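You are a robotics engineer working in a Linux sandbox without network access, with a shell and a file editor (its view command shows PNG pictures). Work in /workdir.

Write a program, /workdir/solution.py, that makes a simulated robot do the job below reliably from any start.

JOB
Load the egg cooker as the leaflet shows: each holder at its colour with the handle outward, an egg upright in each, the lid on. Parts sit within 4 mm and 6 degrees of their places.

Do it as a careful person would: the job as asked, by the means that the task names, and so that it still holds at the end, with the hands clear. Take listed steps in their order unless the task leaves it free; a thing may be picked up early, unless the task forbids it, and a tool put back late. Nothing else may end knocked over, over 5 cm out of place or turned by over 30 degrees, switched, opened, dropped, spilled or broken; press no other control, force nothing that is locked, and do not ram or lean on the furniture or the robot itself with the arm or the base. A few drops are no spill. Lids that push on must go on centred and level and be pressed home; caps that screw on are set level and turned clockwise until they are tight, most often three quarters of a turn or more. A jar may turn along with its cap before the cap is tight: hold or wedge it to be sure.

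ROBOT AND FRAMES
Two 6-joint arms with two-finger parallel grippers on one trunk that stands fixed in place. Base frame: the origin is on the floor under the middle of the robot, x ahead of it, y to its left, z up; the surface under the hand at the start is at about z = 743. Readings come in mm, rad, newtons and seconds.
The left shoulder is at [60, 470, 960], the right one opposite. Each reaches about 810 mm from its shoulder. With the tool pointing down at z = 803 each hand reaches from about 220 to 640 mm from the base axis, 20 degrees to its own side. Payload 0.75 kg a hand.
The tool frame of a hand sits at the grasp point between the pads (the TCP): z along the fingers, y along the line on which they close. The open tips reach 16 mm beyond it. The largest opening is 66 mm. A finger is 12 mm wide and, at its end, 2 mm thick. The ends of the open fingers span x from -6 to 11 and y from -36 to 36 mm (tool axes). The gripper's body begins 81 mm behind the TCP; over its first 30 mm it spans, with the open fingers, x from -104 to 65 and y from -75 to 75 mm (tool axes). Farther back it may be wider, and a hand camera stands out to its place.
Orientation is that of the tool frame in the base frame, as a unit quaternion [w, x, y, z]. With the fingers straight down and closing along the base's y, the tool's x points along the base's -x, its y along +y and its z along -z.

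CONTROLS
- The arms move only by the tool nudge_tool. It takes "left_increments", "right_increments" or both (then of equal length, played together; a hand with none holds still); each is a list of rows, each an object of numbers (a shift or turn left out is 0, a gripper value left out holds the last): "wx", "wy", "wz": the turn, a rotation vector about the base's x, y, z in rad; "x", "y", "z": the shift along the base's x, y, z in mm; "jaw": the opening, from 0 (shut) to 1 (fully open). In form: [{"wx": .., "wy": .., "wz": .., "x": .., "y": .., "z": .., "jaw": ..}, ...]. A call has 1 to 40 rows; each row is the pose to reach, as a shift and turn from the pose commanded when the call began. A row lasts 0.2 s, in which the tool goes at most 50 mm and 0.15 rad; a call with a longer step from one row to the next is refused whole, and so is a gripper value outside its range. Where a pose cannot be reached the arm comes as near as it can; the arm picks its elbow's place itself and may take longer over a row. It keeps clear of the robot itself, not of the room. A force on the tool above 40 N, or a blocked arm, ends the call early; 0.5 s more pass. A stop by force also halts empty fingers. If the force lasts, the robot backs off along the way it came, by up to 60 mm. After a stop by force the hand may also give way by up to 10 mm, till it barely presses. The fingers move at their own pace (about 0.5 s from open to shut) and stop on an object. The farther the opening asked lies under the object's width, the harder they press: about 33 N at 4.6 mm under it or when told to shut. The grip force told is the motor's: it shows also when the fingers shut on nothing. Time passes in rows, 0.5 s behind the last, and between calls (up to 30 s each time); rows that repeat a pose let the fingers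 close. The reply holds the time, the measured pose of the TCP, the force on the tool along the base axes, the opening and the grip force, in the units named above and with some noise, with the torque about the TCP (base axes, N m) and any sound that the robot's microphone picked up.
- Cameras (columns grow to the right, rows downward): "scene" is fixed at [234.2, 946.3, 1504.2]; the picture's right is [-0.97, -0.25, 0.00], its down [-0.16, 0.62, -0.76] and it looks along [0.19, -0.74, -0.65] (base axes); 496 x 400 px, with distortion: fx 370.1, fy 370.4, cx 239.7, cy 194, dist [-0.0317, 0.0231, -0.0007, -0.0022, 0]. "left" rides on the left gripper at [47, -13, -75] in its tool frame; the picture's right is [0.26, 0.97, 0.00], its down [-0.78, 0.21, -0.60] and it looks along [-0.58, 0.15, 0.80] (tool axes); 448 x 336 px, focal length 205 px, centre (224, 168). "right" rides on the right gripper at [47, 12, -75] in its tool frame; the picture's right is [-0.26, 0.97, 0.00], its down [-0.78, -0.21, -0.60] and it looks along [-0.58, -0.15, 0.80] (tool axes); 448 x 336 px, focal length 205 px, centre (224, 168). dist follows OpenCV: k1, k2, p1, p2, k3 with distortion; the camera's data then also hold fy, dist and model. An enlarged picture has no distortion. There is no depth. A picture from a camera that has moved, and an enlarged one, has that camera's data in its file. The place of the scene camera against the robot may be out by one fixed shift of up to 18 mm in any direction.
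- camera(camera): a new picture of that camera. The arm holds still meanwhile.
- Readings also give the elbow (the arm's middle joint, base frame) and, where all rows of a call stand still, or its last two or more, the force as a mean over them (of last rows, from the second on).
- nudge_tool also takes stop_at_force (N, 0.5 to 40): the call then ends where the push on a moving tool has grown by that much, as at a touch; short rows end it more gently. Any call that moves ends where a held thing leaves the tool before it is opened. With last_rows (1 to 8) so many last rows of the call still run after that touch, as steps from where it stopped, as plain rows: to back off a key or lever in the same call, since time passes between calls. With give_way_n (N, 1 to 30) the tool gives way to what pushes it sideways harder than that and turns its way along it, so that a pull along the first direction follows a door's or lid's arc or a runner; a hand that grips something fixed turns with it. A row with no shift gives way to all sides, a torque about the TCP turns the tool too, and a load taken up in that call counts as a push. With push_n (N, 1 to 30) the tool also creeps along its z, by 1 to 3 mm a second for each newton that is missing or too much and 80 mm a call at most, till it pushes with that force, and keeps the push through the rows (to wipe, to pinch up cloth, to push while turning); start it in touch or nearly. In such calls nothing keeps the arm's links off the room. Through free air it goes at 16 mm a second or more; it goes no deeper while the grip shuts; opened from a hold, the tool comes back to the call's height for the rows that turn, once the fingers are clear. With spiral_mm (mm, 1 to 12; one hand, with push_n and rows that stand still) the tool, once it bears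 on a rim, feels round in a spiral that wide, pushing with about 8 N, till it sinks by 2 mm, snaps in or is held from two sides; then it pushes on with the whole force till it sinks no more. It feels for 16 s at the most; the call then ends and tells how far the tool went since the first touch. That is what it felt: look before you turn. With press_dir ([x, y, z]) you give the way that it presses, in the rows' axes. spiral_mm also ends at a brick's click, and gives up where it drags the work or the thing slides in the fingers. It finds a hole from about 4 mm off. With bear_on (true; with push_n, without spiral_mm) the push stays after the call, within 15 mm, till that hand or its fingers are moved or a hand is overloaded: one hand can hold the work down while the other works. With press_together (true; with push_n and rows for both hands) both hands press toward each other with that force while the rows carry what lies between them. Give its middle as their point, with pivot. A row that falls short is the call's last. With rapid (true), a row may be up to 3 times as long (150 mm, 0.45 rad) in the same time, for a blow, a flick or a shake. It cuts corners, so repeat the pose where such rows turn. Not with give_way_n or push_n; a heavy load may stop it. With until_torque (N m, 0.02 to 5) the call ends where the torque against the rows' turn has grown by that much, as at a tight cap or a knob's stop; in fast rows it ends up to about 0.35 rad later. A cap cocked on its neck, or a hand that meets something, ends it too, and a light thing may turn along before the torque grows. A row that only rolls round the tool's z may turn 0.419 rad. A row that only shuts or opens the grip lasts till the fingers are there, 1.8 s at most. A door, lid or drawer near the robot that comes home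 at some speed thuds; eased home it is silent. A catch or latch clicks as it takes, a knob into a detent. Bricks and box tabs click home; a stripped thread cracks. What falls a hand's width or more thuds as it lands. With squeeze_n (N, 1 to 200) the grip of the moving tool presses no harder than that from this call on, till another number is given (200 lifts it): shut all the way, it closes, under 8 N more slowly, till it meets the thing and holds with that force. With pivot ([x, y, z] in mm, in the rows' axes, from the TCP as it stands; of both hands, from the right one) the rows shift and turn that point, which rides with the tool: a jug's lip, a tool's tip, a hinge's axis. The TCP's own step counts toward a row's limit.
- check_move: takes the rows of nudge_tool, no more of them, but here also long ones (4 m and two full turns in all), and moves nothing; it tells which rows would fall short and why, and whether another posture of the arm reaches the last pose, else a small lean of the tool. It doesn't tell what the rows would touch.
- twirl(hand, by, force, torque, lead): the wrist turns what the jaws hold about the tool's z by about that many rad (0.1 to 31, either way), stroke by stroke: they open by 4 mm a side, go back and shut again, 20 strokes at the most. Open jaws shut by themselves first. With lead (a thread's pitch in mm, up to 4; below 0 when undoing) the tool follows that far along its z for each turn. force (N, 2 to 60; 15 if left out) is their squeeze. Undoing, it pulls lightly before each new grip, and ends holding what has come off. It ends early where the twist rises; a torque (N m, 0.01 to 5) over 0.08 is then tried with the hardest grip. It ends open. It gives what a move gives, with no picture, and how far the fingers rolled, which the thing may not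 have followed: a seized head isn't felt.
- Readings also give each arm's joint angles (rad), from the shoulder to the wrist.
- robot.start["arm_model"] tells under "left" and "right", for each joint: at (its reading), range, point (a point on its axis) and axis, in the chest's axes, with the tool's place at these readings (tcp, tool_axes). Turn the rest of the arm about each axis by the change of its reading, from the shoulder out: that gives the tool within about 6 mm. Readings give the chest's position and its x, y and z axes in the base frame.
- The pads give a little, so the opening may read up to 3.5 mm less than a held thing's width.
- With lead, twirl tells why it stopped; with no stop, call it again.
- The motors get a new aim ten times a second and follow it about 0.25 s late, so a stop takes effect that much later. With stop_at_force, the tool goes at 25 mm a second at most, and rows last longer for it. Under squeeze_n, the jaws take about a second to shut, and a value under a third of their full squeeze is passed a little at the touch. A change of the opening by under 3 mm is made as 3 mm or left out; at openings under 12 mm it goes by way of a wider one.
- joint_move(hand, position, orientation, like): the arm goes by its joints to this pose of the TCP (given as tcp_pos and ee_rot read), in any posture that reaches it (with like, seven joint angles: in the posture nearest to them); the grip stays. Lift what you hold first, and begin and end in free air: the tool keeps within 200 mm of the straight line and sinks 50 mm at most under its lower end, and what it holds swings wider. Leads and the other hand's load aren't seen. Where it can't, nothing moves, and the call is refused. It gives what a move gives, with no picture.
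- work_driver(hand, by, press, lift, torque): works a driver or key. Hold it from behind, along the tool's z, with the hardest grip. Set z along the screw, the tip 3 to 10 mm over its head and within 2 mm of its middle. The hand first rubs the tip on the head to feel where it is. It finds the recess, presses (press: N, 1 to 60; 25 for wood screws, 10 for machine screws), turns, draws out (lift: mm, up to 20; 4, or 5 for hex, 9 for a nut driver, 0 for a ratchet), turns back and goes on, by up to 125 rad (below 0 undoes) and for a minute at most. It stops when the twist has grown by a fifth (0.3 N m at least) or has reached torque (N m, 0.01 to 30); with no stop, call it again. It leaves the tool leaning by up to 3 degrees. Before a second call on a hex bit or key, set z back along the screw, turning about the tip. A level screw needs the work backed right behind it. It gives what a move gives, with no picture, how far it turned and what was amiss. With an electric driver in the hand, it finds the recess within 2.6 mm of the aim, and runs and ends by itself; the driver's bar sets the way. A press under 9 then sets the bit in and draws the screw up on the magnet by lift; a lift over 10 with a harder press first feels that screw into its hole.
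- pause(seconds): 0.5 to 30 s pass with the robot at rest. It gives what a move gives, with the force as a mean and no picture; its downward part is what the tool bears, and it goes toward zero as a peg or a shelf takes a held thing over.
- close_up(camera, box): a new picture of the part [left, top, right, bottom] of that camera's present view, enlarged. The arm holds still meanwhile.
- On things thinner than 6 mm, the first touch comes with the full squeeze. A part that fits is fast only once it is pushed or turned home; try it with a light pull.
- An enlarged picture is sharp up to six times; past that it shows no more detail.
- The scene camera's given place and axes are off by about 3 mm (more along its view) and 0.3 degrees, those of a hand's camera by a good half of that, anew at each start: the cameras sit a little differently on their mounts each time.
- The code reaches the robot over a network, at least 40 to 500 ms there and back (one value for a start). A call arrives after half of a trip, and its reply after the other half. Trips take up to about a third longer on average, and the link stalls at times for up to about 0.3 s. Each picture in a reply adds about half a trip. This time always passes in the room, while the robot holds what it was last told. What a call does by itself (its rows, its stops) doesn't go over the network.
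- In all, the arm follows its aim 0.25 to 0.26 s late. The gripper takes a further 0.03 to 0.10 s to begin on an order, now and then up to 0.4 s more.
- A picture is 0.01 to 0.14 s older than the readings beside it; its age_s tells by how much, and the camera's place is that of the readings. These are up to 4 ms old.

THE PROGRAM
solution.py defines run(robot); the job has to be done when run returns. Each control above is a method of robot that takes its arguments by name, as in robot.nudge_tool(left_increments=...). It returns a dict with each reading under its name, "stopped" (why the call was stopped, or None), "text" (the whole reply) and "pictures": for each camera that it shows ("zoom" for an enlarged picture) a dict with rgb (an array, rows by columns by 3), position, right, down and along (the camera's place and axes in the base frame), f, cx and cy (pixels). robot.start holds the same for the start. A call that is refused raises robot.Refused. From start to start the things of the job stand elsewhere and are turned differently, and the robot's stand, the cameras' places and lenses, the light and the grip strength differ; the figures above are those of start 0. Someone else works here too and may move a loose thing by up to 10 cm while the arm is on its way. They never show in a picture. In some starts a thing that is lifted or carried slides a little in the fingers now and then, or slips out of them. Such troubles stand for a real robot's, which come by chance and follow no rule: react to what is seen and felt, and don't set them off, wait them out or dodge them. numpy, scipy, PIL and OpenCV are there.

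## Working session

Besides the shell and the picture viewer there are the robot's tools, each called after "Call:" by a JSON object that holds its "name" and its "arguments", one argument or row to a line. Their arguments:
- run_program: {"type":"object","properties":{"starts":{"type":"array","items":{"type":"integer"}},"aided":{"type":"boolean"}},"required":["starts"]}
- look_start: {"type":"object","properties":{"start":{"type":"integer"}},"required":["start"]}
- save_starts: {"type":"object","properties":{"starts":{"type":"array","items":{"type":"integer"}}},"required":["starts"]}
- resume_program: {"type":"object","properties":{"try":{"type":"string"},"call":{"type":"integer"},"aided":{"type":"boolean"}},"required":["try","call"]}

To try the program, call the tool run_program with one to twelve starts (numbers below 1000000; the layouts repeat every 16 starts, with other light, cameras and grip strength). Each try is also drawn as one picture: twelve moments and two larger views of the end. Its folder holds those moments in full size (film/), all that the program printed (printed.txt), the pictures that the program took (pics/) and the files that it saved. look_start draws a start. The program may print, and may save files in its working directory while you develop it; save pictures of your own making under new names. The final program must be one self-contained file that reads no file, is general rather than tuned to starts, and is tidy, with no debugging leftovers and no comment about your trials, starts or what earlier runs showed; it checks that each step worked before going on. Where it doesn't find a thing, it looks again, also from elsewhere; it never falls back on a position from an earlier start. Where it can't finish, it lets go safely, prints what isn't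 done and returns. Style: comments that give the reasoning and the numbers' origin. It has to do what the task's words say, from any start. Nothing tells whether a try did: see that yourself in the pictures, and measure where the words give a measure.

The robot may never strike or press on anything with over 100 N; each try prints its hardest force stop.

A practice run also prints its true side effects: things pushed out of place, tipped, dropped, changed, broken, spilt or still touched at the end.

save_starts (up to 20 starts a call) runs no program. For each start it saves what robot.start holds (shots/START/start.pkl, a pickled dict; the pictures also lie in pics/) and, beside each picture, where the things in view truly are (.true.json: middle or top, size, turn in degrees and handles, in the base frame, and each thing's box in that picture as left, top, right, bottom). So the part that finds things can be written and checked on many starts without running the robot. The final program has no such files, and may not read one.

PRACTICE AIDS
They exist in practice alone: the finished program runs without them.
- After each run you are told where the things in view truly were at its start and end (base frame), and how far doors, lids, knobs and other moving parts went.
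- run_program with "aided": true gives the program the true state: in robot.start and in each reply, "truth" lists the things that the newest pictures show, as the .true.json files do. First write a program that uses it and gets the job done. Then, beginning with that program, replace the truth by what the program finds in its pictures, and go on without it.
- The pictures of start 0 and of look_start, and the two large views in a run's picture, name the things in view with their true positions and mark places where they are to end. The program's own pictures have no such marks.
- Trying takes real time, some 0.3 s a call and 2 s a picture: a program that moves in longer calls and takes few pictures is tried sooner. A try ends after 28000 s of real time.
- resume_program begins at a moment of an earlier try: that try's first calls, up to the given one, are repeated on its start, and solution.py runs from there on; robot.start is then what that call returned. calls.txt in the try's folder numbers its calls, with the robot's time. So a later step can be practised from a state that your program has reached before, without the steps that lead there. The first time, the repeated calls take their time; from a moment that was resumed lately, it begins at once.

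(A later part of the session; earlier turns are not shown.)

```bash
cd /workdir && cp -r parts parts_v7 && sed -n 1,600p solution.py
```

```text
"""Load the egg cooker in the leaflet's order: guard, grid, six holders, six eggs, lid.

Every part is an edge model that is fitted to enlarged pictures.  All fits feed one Kalman
filter, which also learns the errors of the arms and cameras.  Most places lie beyond the reach
of a hand that points straight down, so grasps and paths are searched for against solid models.
Units: mm, rad, N.  A pose is a 4 x 4 matrix; most functions also take stacks of them.
"""
import contextlib
import functools
import itertools
from collections import Counter

import cv2
import numpy as np
from numpy.linalg import inv, norm
from scipy.ndimage import uniform_filter
from scipy.optimize import linear_sum_assignment
from scipy.spatial.transform import Rotation

DEG = np.pi / 180
SIDES = (-1, 1)


class Trouble(Exception):
    """A step did not go as planned; the message tells what was seen or felt."""


# ------------------------------------------------------------------------------------ geometry

def twist(step):
    """The pose for a shift and a rotation vector, given as six numbers."""
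    step = np.asarray(step, float)
    rows = step.reshape(-1, 6)
    poses = np.tile(np.eye(4), (len(rows), 1, 1))
    poses[:, :3, :3] = Rotation.from_rotvec(rows[:, 3:]).as_matrix()
    poses[:, :3, 3] = rows[:, :3]
    return poses.reshape(step.shape[:-1] + (4, 4))


cached_twist = functools.lru_cache(256)(twist)


def untwist(pose):
    return np.concatenate([pose[..., :3, 3],
                           Rotation.from_matrix(pose[..., :3, :3]).as_rotvec()], -1)


def shift(x=0.0, y=0.0, z=0.0):
    offset = np.stack(np.broadcast_arrays(x, y, z), -1)
    poses = np.tile(np.eye(4), offset.shape[:-1] + (1, 1))
    poses[..., :3, 3] = offset
    return poses


def about(axis, angle):
    """The pose turned by `angle` about the axis "x", "y" or "z"."""
    i, j = {"x": (1, 2), "y": (2, 0), "z": (0, 1)}[axis]
    poses = np.tile(np.eye(4), np.shape(angle) + (1, 1))
    poses[..., i, i] = poses[..., j, j] = np.cos(angle)
    poses[..., j, i] = np.sin(angle)
    poses[..., i, j] = -np.sin(angle)
    return poses


def flat(x, y, z, yaw):
    return shift(x, y, z) @ about("z", yaw)


def moved(pose, points):
    """Points of a frame, expressed in the frame that holds its pose."""
    return points @ np.swapaxes(pose[..., :3, :3], -1, -2) + pose[..., None, :3, 3]


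def unit(vectors):
    return vectors / (norm(vectors, axis=-1, keepdims=True) + 1e-12)


def yaw_of(pose):
    return np.arctan2(pose[..., 1, 0], pose[..., 0, 0])


def tilt_of(pose):
    return np.arccos(np.clip(pose[..., 2, 2], -1, 1))


def wrapped(angle, period=2 * np.pi):
    return (angle + period / 2) % period - period / 2


def lattice(*axes):
    """All combinations of the axes' values, one to a row."""
    return np.stack(np.meshgrid(*axes, indexing="ij"), -1).reshape(-1, len(axes))


# -------------------------------------------------------------------------------------- shapes
# An edge sample is nine numbers: its place, its direction and the way to its brighter side
# (zero where that depends on the light).  All sizes were measured in enlarged pictures.

def line(start, end, count, bright=(0, 0, 0)):
    start, end = np.array(start, float), np.array(end, float)
    places = start + np.outer((np.arange(count) + 0.5) / count, end - start)
    return np.c_[places, np.tile(np.r_[unit(end - start), bright], (count, 1))]


def rectangle(x, y, z, half_x, half_y, spacing, inside=0):
    """A level rectangle; `inside` is 1 if it is brighter than what surrounds it, -1 if darker."""
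    count_x, count_y = (max(1, round(2 * half / spacing)) for half in (half_x, half_y))
    edges = []
    for side in SIDES:
        at_x, at_y = x + side * half_x, y + side * half_y
        edges += [line((x - half_x, at_y, z), (x + half_x, at_y, z), count_x,
                       (0, -side * inside, 0)),
                  line((at_x, y - half_y, z), (at_x, y + half_y, z), count_y,
                       (-side * inside, 0, 0))]
    return np.vstack(edges)


def circle(x, y, z, radius, count, inside=0):
    angle = (np.arange(count) + 0.5) * 2 * np.pi / count
    out = np.c_[np.cos(angle), np.sin(angle), np.zeros(count)]
    return np.c_[(x, y, z) + radius * out, np.cross((0, 0, 1), out), -inside * out]


def box(x, y, half_x, half_y, bottom, top):
    return x - half_x, y - half_y, bottom, x + half_x, y + half_y, top


def box_skin(corners, spacing):
    """Points that cover the surface of a box."""
    low, high = np.array(corners[:3], float), np.array(corners[3:], float)
    points = lattice(*(np.linspace(a, b, int(np.ceil((b - a) / spacing)) + 1)
                       for a, b in zip(low, high)))
    return points[(np.isclose(points, low) | np.isclose(points, high)).any(1)]


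def turned_body(radii, heights):
    """The farthest point in given directions of a convex body that is round about z."""
    def farthest(directions):
        level = norm(directions[:, :2], axis=1)
        best = (np.outer(level, radii) + np.outer(directions[:, 2], heights)).argmax(1)
        return np.c_[unit(directions[:, :2]) * np.take(radii, best)[:, None],
                     np.take(heights, best)]
    return farthest


def silhouette(farthest, count, eye):
    """Evenly spread edge samples on the outline of a convex body as seen from `eye`."""
    sight = unit(farthest(np.array([[1.0, 1, 1], [-1, -1, -1]])).mean(0) - eye)
    across = unit(np.cross(sight, np.eye(3)[np.abs(sight).argmin()]))
    angle = np.arange(48) * 2 * np.pi / 48
    fan = np.outer(np.cos(angle), across) + np.outer(np.sin(angle), np.cross(sight, across))
    normals = fan
    for _ in range(2):  # in perspective the grazing rays spread, and the normals lean with them
        rays = farthest(normals) - eye
        normals = unit(fan - np.outer((rays * fan).sum(1) / (rays @ sight), sight))
    corners = farthest(normals)
    chords = np.roll(corners, -1, 0) - corners
    lengths = norm(np.cross(chords, sight), axis=1) + 1e-9
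    run = np.r_[0, np.cumsum(lengths)]
    wanted = (np.arange(count) + 0.5) / count * run[-1]
    index = np.searchsorted(run, wanted) - 1
    places = corners[index] + chords[index] * ((wanted - run[index]) / lengths[index])[:, None]
    along = unit(np.cross((normals + np.roll(normals, -1, 0))[index], places - eye))
    return np.c_[places, along, np.zeros((count, 3))]


class Shape:
    """What a kind of thing looks like (edges, one curved body) and fills (boxes, balls)."""

    def __init__(self, edges=(), boxes=(), balls=(), curved=None, period=2 * np.pi, clear=False,
                 toppled=(), leaning=(), spacing=13):
        self.edges = np.vstack(list(edges) + [np.zeros((0, 9))])
        self.boxes = np.array(boxes, float).reshape(-1, 6)
        self.balls = np.array(balls, float).reshape(-1, 4)
        self.curved = curved    # its farthest-point function and its number of samples
        self.period = period    # the turn about z after which it looks the same; 0 if round
        self.clear = clear      # whether it hides none of its own edges
        directions = unit(box_skin((-1, -1, -1, 1, 1, 1), 0.7))
        self.skin = np.vstack([box_skin(corners, spacing) for corners in self.boxes]
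                              + [ball[:3] + ball[3] * directions for ball in self.balls])
        self.low, self.high = self.skin.min(0), self.skin.max(0)
        self.corners = lattice(*zip(self.low, self.high))
        self.radius = norm(self.skin[:, :2], axis=1).max()
        # Its poses on a table: upright, then those after a fall; and those against a neighbour.
        self.rests = [np.eye(4)] + [self.grounded(turn) for turn in toppled]
        self.leans = [self.grounded(turn) for turn in leaning]

    def grounded(self, turn):
        skin = moved(turn, self.skin)
        return shift(*-skin[:, :2].mean(0), -skin[:, 2].min()) @ turn

    def seen_from(self, eye, stride=1):
        """The edge samples that the shape itself does not hide."""
        edges = self.edges[::stride]
        if not self.clear:
            edges = edges[~self.hides(edges[:, :3], eye, -0.15)]
        return np.vstack([edges, silhouette(*self.curved, eye)[::stride]]) if self.curved else edges

    def hides(self, points, eye, grown):
        """Whether the shape, grown by so much, lies between each point and the eye."""
        rays = (eye - points)[:, None] + 1e-9
        near = (self.boxes[:, :3] - grown - points[:, None]) / rays
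        far = (self.boxes[:, 3:] + grown - points[:, None]) / rays
        enter, leave = np.minimum(near, far).max(2), np.maximum(near, far).min(2)
        to_ball = self.balls[:, :3] - points[:, None]
        share = np.clip((to_ball * rays).sum(2) / (rays * rays).sum(2), 0, 1)
        miss = norm(to_ball - share[..., None] * rays, axis=2)
        return (((enter < leave) & (leave > 0) & (enter < 1)).any(1)
                | (miss < self.balls[:, 3] + grown).any(1))

    def distance(self, points):
        """How far each point is from the solid; below zero inside it."""
        nearest = np.full(len(points), np.inf, np.float32)
        columns = np.ascontiguousarray(points.T, np.float32)
        for corners in self.boxes.astype(np.float32):
            gap = np.maximum(corners[:3, None] - columns, columns - corners[3:, None])
            nearest = np.minimum(nearest, norm(np.maximum(gap, 0), axis=0)
                                 + np.minimum(gap.max(0), 0))
        for ball in self.balls.astype(np.float32):
            nearest = np.minimum(nearest, norm(columns - ball[:3, None], axis=0) - ball[3])
        return nearest


# Each shape has its origin in the middle of its underside.  The cooker's x runs along it and its
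# y away from the side with the label.
RIM, FLOOR = 110.0, 30.0    # the cooker's rim and the floor of its 204 x 142 mm well
GUARD_PLATE = 12.0          # top of the guard's plate, on which the grid and the holders stand
GRID_WALL = 22.0
RING, RING_HOLE = 21.0, 19.5    # top of a holder's ring plate, and the radius of its hole
KNOB = np.array([0, 29, 101.0])   # middle of a holder's 18 x 12 x 26 mm handle
HANDLE = np.vstack([KNOB + lattice((-8, 0, 8), (-5, 5), (-12, -4, 4, 12)),     # 1 mm deep in it
                    lattice((-5, 5), [24], np.arange(24, 88, 8))])
EGG_IN_RING, EGG_IN_BOARD = 5.5, 6.0    # height of an egg's underside there
EGG_WAIST = 24.5            # height of an egg's widest part
LID_RIB = 5.0               # the ribs under the lid sink so far into the well
COLUMNS, ROW = (70, 0, -70), 39     # the cells, in the leaflet's order of columns
MARK_ROW = 82.5             # the colour marks on the rim


def fin_edges(bottom, top):
    """The 44 x 4 mm fin by which the guard and the grid are carried."""
    return [rectangle(0, 0, top, 22, 2, 5)] + [line((x, y, bottom), (x, y, top), 3)
                                               for x in (-22, 22) for y in (-2, 2)]


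def cooker_shape():
    edges = [rectangle(0, 0, RIM, 102, 71, 4, -1), rectangle(0, 0, RIM - 2, 119.8, 91.7, 12),
             rectangle(0, 0, 0, 120, 92, 16)]
    edges += [rectangle(x, side * MARK_ROW, RIM + 0.5, 16, 5.5, 4.5)
              for x in COLUMNS for side in SIDES]
    edges += [line((-100, -92.5, z), (100, -92.5, z), 16) for z in (35.4, 85)]   # the label
    edges += [line((x, -92.5, 35.4), (x, -92.5, 85), 6) for x in (-100, 100)]
    walls = []
    for side in SIDES:   # the upper outer edges are rounded, hence the narrower top layer
        walls += [box(0, side * 81.5, 120, 10.5, 0, RIM - 2), box(side * 111, 0, 9, 71, 0, RIM - 2),
                  box(0, side * 80, 117, 9, RIM - 3, RIM),
                  box(side * 109.5, 0, 7.5, 71, RIM - 3, RIM)]
    return Shape(edges, walls + [box(0, 0, 102, 71, 0, FLOOR), box(0, 0, 144, 12, 0, 5)])


def guard_shape():
    """Only a few of its holes are used, since they fit just as well a whole row further on."""
    edges = [circle(9.79 * i, 9.55 * j, GUARD_PLATE, 2.7, 4, -1)
             for i in range(-9, 10, 3) for j in ((-6, -2, 2, 6) if i % 2 else (-4, 4))]
    edges += [rectangle(0, 0, GUARD_PLATE - 1, 100.5, 69.5, 3)]    # its outline as seen aslant
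    feet = [box(90 * i, 57 * j, 5, 5, 0, GUARD_PLATE - 2) for i in SIDES for j in SIDES]
    return Shape(edges + fin_edges(GUARD_PLATE, 34),
                 [box(0, 0, 100, 69, GUARD_PLATE - 2, GUARD_PLATE),
                  box(0, 0, 22, 2, GUARD_PLATE, 34)] + feet, period=np.pi)


def grid_shape():
    """The light tops of its walls look 0.5 mm wider a side than they are.  Their feet stand in
    shadow, and so get few samples."""
    edges = fin_edges(27, 52) + [rectangle(0, 0, 27, 28, 12, 8)]
    walls = [box(0, 0, 22, 2, 27, 52), box(0, 0, 28, 12, 24, 27)]
    for y in (-ROW, ROW):
        edges += [rectangle(0, y, GRID_WALL, 100, 30, 7), rectangle(0, y, 0, 100, 30, 12, -1)]
        walls += [box(0, y + side * 28.25, 99.5, 1.25, 0, GRID_WALL) for side in SIDES]
        for x in COLUMNS:
            edges += [rectangle(x, y, GRID_WALL, 26.5, 26.5, 7, -1),
                      rectangle(x, y, 0, 26.5, 26.5, 40, 1)]
            walls += [box(x + side * 28.25, y, 1.25, 27, 0, GRID_WALL) for side in SIDES]
    return Shape(edges, walls, period=np.pi)


def holder_shape():
    edges = [rectangle(0, 0, RING, 25, 25, 4), rectangle(0, 0, 3, 25, 25, 7),
             circle(0, 0, RING, RING_HOLE, 28)]
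    edges += [line((side * 6, 24, 24), (side * 6, 24, 86), 14) for side in SIDES]
    solids = [box(0, 0, 25, 25, 0, 3), box(0, 0, 25, 25, RING - 2, RING),
              box(0, 24, 5.6, 1, 3, 88), box(0, KNOB[1], 9, 6, 88, 114)]
    falls = [about("y", 100 * DEG), about("y", -100 * DEG), about("x", 117 * DEG),
             about("x", -84 * DEG)]     # on a plate's edge and the handle
    leans = [*about("x", np.arange(-24, -80, -15) * DEG),   # mostly toward the heavy handle
             *about("y", np.array([-70, -45, 45, 70]) * DEG)]
    return Shape(edges, solids, toppled=falls, leaning=leans,
                 curved=(lambda way: KNOB + np.sign(way) * (6, 3, 10) + 3 * unit(way), 36))


def egg_shape():
    angle = np.linspace(0, np.pi, 120)
    radii = 21.37 * np.abs(np.sin(angle)) ** 1.07 * (1 + 0.15 * np.cos(angle))
    balls = [(0, 0, 20, 19.8), (0, 0, 25, 21.5), (0, 0, 34, 19), (0, 0, 43, 13.7)]
    return Shape(balls=balls, curved=(turned_body(radii, 28.5 * (1 - np.cos(angle))), 64),
                 period=0, toppled=[about("y", 90 * DEG)])


def lid_shape():
    edges = [rectangle(0, 0, 7.5, 114, 58, 6)]
    edges += [rectangle(side * 97.5, 0, LID_RIB, 3, 50, 8, 1) for side in SIDES]
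    solids = [box(0, 0, 114, 58, LID_RIB, 9), box(0, 0, 9, 9, 9, 32)]
    solids += [box(side * 97.5, 0, 2.5, 50, 0, LID_RIB) for side in SIDES]
    knob = turned_body((8.5, 10.2, 10.9, 10.9, 10.2, 8.5), (20, 20.7, 22.4, 29.6, 31.3, 32))
    return Shape(edges, solids, curved=(knob, 32), period=np.pi, clear=True)


def board_shape():
    holes = [circle(x, y, 20, 18, 8) for x in (-33, 33) for y in (-66, 0, 66)]
    return Shape([rectangle(0, 0, 20, 66, 100, 6), rectangle(0, 0, 0, 66, 100, 8)] + holes,
                 [box(0, 0, 66, 100, 0, 20)], period=np.pi)


def leaflet_shape():
    """A 420 x 302 mm card that leans back by 30 degrees, with the frames round its drawings."""
    def at(x, up):
        return x, up * np.sin(30 * DEG), up * np.cos(30 * DEG)
    edges = [line(at(-201, up), at(201, up), 20) for up in (0, 96, 184, 272, 302)]
    edges += [line(at(x, 8), at(x, 272), 16) for x in (-210, 0, 210)]
    edges += [line(at(x, 96), at(x, 272), 10) for x in (-100.5, 100.5)]
    steps = [(-210, at(0, up + 20)[1], at(0, up)[2], 210, 170, at(0, up + 20)[2])
             for up in range(0, 300, 20)]
    return Shape(edges, steps, clear=True)


COOKER, GUARD, GRID, HOLDER = cooker_shape(), guard_shape(), grid_shape(), holder_shape()
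EGG, LID, BOARD, LEAFLET = egg_shape(), lid_shape(), board_shape(), leaflet_shape()
NAMES = {COOKER: "cooker", LEAFLET: "leaflet", GUARD: "element guard", GRID: "holder grid",
         LID: "lid", BOARD: "egg board", HOLDER: "holder", EGG: "egg"}
# The robot's shoulders and the plate that carries them, which overhangs the table (base frame).
PEDESTAL = Shape(boxes=[box(75, 0, 105, 605, 775, 835)]
                 + [box(60, 470 * side, 70, 70, 835, 1030) for side in SIDES], spacing=200)

# A finger in cross-sections: tool z, its x from and to, and its inner and outer face counted from
# half the opening.  The inner faces lean, so flat things are held by the very tips.
FINGER = np.array([(16, -3, 9, 0, 2), (0, -8, 12, 1.2, 8), (-15, -14, 15, 2.3, 14),
                   (-30, -19, 18, 3.4, 21), (-38, -22, 21, 4, 23.5), (-47, -25, 27, 4.7, 25.5),
                   (-57, -28, 28, 5.5, 26.5), (-66, -21, 21, 6, 26.5), (-73, -21, 21, 6.5, 26.5)])
TIP = np.array([3.0, 0, 16])    # midway between the finger tips, in the tool frame
# The rest of the hand: rail, its top plate, hand camera, the housing opposite, neck and wrist.
HAND = Shape(boxes=[box(0, 0, 19, 77, -100, -73), box(0, 0, 34, 45, -104, -95),
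                    box(52, 0, 13, 26, -96, -74), box(-88, 0, 27, 27, -138, -93),
                    box(-14, 0, 28, 20, -135, -88), box(0, 0, 30, 30, -225, -135)], spacing=27)


def finger_bounds(heights):
    return [np.interp(-heights, -FINGER[:, 0], column) for column in FINGER.T[1:]]


def finger_sections(opening, heights):
    """Points round both fingers at the given tool heights: [finger, height, point, xyz]."""
    low, high, inner, outer = finger_bounds(heights)
    ring = [np.c_[low + (high - low) * share, face + opening / 2, heights]
            for face in (inner, outer) for share in (0, 1 / 3, 2 / 3, 1)]
    return np.stack(ring, 1) * np.array([[1, -1, 1], [1, 1, 1]])[:, None, None]


def hand_distance(points, opening):
    """How far each set of points in the tool frame is from the fingers and the hand."""
    x, y, z = np.moveaxis(points, -1, 0)
    low, high, inner, outer = finger_bounds(z)
    y = np.abs(y) - np.reshape(opening, (-1, 1)) / 2
    gaps = np.array([np.maximum(low - x, x - high), np.maximum(inner - y, y - outer), z - TIP[2]])
    fingers = norm(np.maximum(gaps, 0), axis=0) + np.minimum(gaps.max(0), 0)
    return np.minimum(np.where(z < FINGER[-1, 0], np.inf, fingers),
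                      HAND.distance(points.reshape(-1, 3)).reshape(z.shape)).min(1)


def hand_skin(opening):
    """Points that cover the fingers and the hand, for one opening or for many."""
    heights = np.array([16, 10, 4, -2, -8, -14, -20, -27, -35, -45, -55, -66])
    fingers = finger_sections(0, heights).reshape(-1, 3)
    sides = np.repeat([-0.5, 0.5, 0], [len(fingers) // 2] * 2 + [len(HAND.skin)])
    return np.vstack([fingers, HAND.skin]) + np.multiply.outer(opening, np.outer(sides, (0, 1, 0)))


# -------------------------------------------------------------------------------------- vision

def camera_pose(picture):
    pose = shift(*picture["position"])
    axes = np.c_[picture["right"], picture["down"], picture["along"]]
    pose[:3, :3] = Rotation.from_matrix(axes).as_matrix()
    return pose


def sample(image, pixels, method=cv2.INTER_LINEAR, border=cv2.BORDER_CONSTANT):
    """The image's values at a table of pixel positions."""
    if not np.size(pixels):
        return np.zeros(np.shape(pixels)[:2] + image.shape[2:])
    return cv2.remap(image, np.asarray(pixels, np.float32), None, method, borderMode=border)


class View:
    """An undistorted picture.  Poses given to it are those of a shape in the camera's frame.

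    `blockers` are pairs of a shape and its pose that may hide the shape looked for.
    """

    def __init__(self, rgb, focal, centre, camera):
        self.image = cv2.GaussianBlur(np.asarray(rgb, np.float32), (0, 0), 0.7)
        self.focal, self.camera = focal, camera
        self.centre = np.float32(centre) - 0.5   # OpenCV counts from a pixel's middle
        self.free = np.zeros(rgb.shape[:2], np.uint8)
        self.free[3:-3, 3:-3] = 1
        self.fields = {}

    def pixels(self, points):
        return points[..., :2] * (self.focal / np.maximum(points[..., 2:], 1)) + self.centre

    def cover(self, points, margin):
        """Leave out of all fits what the convex hull of these points covers."""
        hull = cv2.convexHull(np.clip(self.pixels(points), -2e4, 2e4).astype(np.int32))
        cv2.fillConvexPoly(self.free, hull, 0)
        cv2.polylines(self.free, [hull], True, 0, 2 * int(margin) + 1)

    def is_free(self, points):
        return sample(self.free, self.pixels(points)[None], cv2.INTER_NEAREST)[0] > 0

    def visible(self, shape, pose, blockers, in_picture=True):
        edges = shape.seen_from(inv(pose)[:3, 3])
        if in_picture:
            edges = edges[self.is_free(moved(pose, edges[:, :3]))]
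        return edges[~self.blocked(moved(pose, edges[:, :3]), blockers)]

    @staticmethod
    def blocked(points, blockers):
        hidden = np.zeros(len(points), bool)
        for shape, pose in blockers:
            middle = moved(pose, shape.corners).mean(0)
            if (norm(np.cross(unit(points), middle), axis=1) < norm(shape.high - shape.low) / 2).any():
                back = inv(pose)
                hidden |= shape.hides(moved(back, points), back[:3, 3], 0.5)
        return hidden

    def normals(self, pose, edges):
        """Each sample's pixel, its normal in the picture and the sign of its brighter side."""
        places = self.pixels(moved(pose, edges[:, :3]))
        along, bright = (self.pixels(moved(pose, edges[:, :3] + 0.1 * edges[:, k:k + 3])) - places
                         for k in (3, 6))
        normals = unit(along)[:, ::-1] * (-1, 1)
        return places, normals, np.sign((bright * normals).sum(1))

    def field(self, blur):
        """Edge directions as (cos, sin) of the doubled angle, spread over `blur` pixels.

        Returns the field and the factor by which it is smaller than the picture.
        """
        level = max(0, round(2 * np.log2(blur)))
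        if not self.fields:
            smooth = cv2.GaussianBlur(self.image, (0, 0), 0.8)
            dx, dy = cv2.Sobel(smooth, -1, 1, 0, scale=1 / 8), cv2.Sobel(smooth, -1, 0, 1, scale=1 / 8)
            doubled = np.dstack([(dx * dx - dy * dy).sum(2), 2 * (dx * dy).sum(2)])
            # Edges count alike whatever their contrast, once it is well over the grain.
            self.fields["sharp"] = doubled * (self.free / (norm(doubled, axis=2) + 12))[..., None]
        if level not in self.fields:
            blur = 2 ** (level / 2)
            scale = min(1, 1.5 / blur)
            small = cv2.resize(self.fields["sharp"], None, fx=scale, fy=scale,
                               interpolation=cv2.INTER_AREA)
            self.fields[level] = cv2.GaussianBlur(small, (0, 0), blur * scale) * (1 + blur / 2), scale
        return self.fields[level]

    def agreement(self, pose, edges, points, blur):
        """How well the picture's edges agree with each set of `points`: `edges` moved a little."""
        field, scale = self.field(blur)
        normal_x, normal_y = self.normals(pose, edges)[1].T
        wanted = np.c_[normal_x ** 2 - normal_y ** 2, 2 * normal_x * normal_y].astype(np.float32)
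        lens = np.diag([self.focal * scale, self.focal * scale, 1, 0])[:3]
        lens[:2, 2] = (self.centre + 0.5) * scale - 0.5
        found = sample(field, cv2.perspectiveTransform(points, lens))
        return found.reshape(len(points), -1) @ wanted.ravel() / len(edges)

    def seek(self, shape, pose, spread, blockers):
        """Promising poses among many drawn round `pose` with the covariance `spread`.

        The wider that leaves the search, the more are given; none if the pose is certain.
        """
        edges = self.visible(shape, pose, blockers, in_picture=False)
        edges = edges[::1 + len(edges) // 150]
        if len(edges) < 10:
            return
        steps = np.random.default_rng(0).normal(size=(3000, 6)) @ np.linalg.cholesky(spread).T
        steps[0] = 0
        pixels = self.pixels(moved(pose @ twist(steps[:100]), edges[:, :3]))
        scatter = np.median(norm(pixels - pixels[0], axis=2))
        unlikely = 0.004 * (steps @ inv(spread) * steps).sum(1)

        def ranked(middle, scale):
            poses = middle @ twist(scale * steps)
            blur = max(1, scale * scatter / 6)
            scores = self.agreement(middle, edges, moved(poses, edges[:, :3]), blur)
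            return poses[np.argsort(scale ** 2 * unlikely - scores)]

        if scatter > 1.5:
            for best in ranked(pose, 1.3)[:int(np.clip(scatter / 4, 1, 8))]:
                for scale in (0.5, 0.2, 0.08):
                    if scale * scatter > 2:
                        best = ranked(best, scale)[0]
                yield best

    def nearest_edges(self, pose, edges, reach):
        """Search along each sample's normal: the edge's pixel, the normal, and if there is one."""
        places, normals, signs = self.normals(pose, edges)
        offsets = np.arange(-reach - 3, reach + 3.01, 0.5)
        track = places[:, None] + offsets[:, None] * normals[:, None]
        sideways = (normals[:, ::-1] * (-1, 1))[:, None]
        left, middle, right = (sample(self.image, track + k * sideways, cv2.INTER_CUBIC,
                                      cv2.BORDER_REPLICATE) for k in (-1.5, 0, 1.5))
        profile = (left + middle + right) / 3
        slope = profile[:, 2:] - profile[:, :-2]
        strength = np.where(signs[:, None] == 0, np.sqrt((slope ** 2).mean(2)),
                            slope.mean(2) * signs[:, None])
        before, here, after = strength[:, 4:-6], strength[:, 5:-5], strength[:, 6:-4]
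        askew = np.sqrt(((right - left)[:, 6:-6] ** 2).mean(2)) / 3
        # The share of the slope that is left 2.5 pixels away tells shading from an outline.
        soft = ((slope[:, :-10] + slope[:, 10:]) * slope[:, 5:-5]).mean(2) / (2 * here ** 2 + 1e-6)
        sharp = np.abs(here) * np.clip(1 - soft / 0.6, 0, 1) ** 2
        # A peak of over 2 grey levels a pixel that runs within about 30 degrees of the edge.
        peak = (here > before) & (here >= after) & (here > 2) & (askew < 0.6 * here) & (sharp > 0)
        merit = peak * sharp ** 0.5 * np.exp(-(offsets[6:-6] / reach) ** 2)
        best = np.arange(len(edges)), merit.argmax(1)
        bend = np.minimum(before[best] - 2 * here[best] + after[best], -1e-6)
        offset = offsets[6:-6][best[1]] + np.clip(0.25 * (before[best] - after[best]) / bend, -1, 1)
        return places + offset[:, None] * normals, normals, peak[best]

    def fit(self, shape, start, expected, spread, blockers):
        """Move the shape from `start` onto the picture's edges, given where it is expected.

        Returns the pose, the information matrix that the edges add, the share of the visible
        samples that lie on an edge, and their number.
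        """
        pose, prior = start, inv(spread)
        per_mm = self.focal / max(moved(start, shape.corners)[:, 2].mean(), 60)
        tolerance = max(1.1, 0.6 * per_mm)   # the models are good to about 0.6 mm
        for reach in np.ceil(np.array([6, 3.5, 2, 2]) * tolerance):
            edges = self.visible(shape, pose, blockers)
            if len(edges) < 10:
                return pose, np.zeros((6, 6)), 0.0, 0
            targets, normals, found = self.nearest_edges(pose, edges, reach)
            for width in reach * np.array([0.5, 0.4, 0.3, 0.25]):
                points = moved(pose, edges[:, :3])
                misses = ((targets - self.pixels(points)) * normals).sum(1)
                depth = points[:, 2:]
                pull = np.c_[normals, -(normals * points[:, :2] / depth).sum(1)] * self.focal / depth
                pull = pull @ pose[:3, :3]
                slopes = np.c_[pull, np.cross(edges[:, :3], pull)]
                # Robust weights; neighbouring samples err alike, so each counts for a third.
                weights = found / (1 + (misses / width) ** 2) ** 2 / (3 * (tolerance / 2) ** 2)
                information = slopes.T @ (slopes * weights[:, None])
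                gradient = slopes.T @ (weights * misses) - prior @ untwist(inv(expected) @ pose)
                pose = pose @ twist(np.linalg.solve(information + prior, gradient))
        hits = int((found & (np.abs(misses) < tolerance)).sum())
        return pose, information, hits / len(edges), hits

    def shows(self, points, world):
        """Which of these points of the base frame can be seen."""
        points = moved(inv(self.camera.pose), points)
        return self.is_free(points) & ~self.blocked(points, world.blockers(self))

    def colours(self, points):
        return sample(self.image, self.pixels(points)[None])[0]

    def colour(self, points, blockers=()):
        """The median colour at those of the points that can be seen, or None."""
        seen = self.is_free(points) & ~self.blocked(points, blockers)
        return np.median(self.colours(points[seen]), 0) if seen.mean() > 0.3 else None


def is_shell(colours):
    """Whether each colour is an egg's brown, under any cast: not metal, paint or a dark hole."""
    red, green, blue = colours.T
    return (red > 45) & (green > 0.45 * red) & (blue > 0.2 * red) & (blue < 0.83 * red)


def colour_name(colour, metal, grey):
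    """Name a handle's or a mark's colour.  Bare metal beside it tells the light's cast and
    strength; `grey` is the brightness against that metal that parts black from white."""
    if colour is None or metal is None:
        return None
    relative = (colour + 5) / (metal + 5)   # the offset keeps grain from tinting black
    hue, saturation, value = cv2.cvtColor(np.float32([[relative]]), cv2.COLOR_RGB2HSV)[0, 0]
    if saturation < 0.24:
        return "white" if value > grey else "black"
    hues = {"red": 0, "yellow": 52, "green": 125, "blue": 215}
    return min(hues, key=lambda name: abs(wrapped(hue - hues[name], 360)))


# ------------------------------------------------------------------------------ what is where

class Belief:
```

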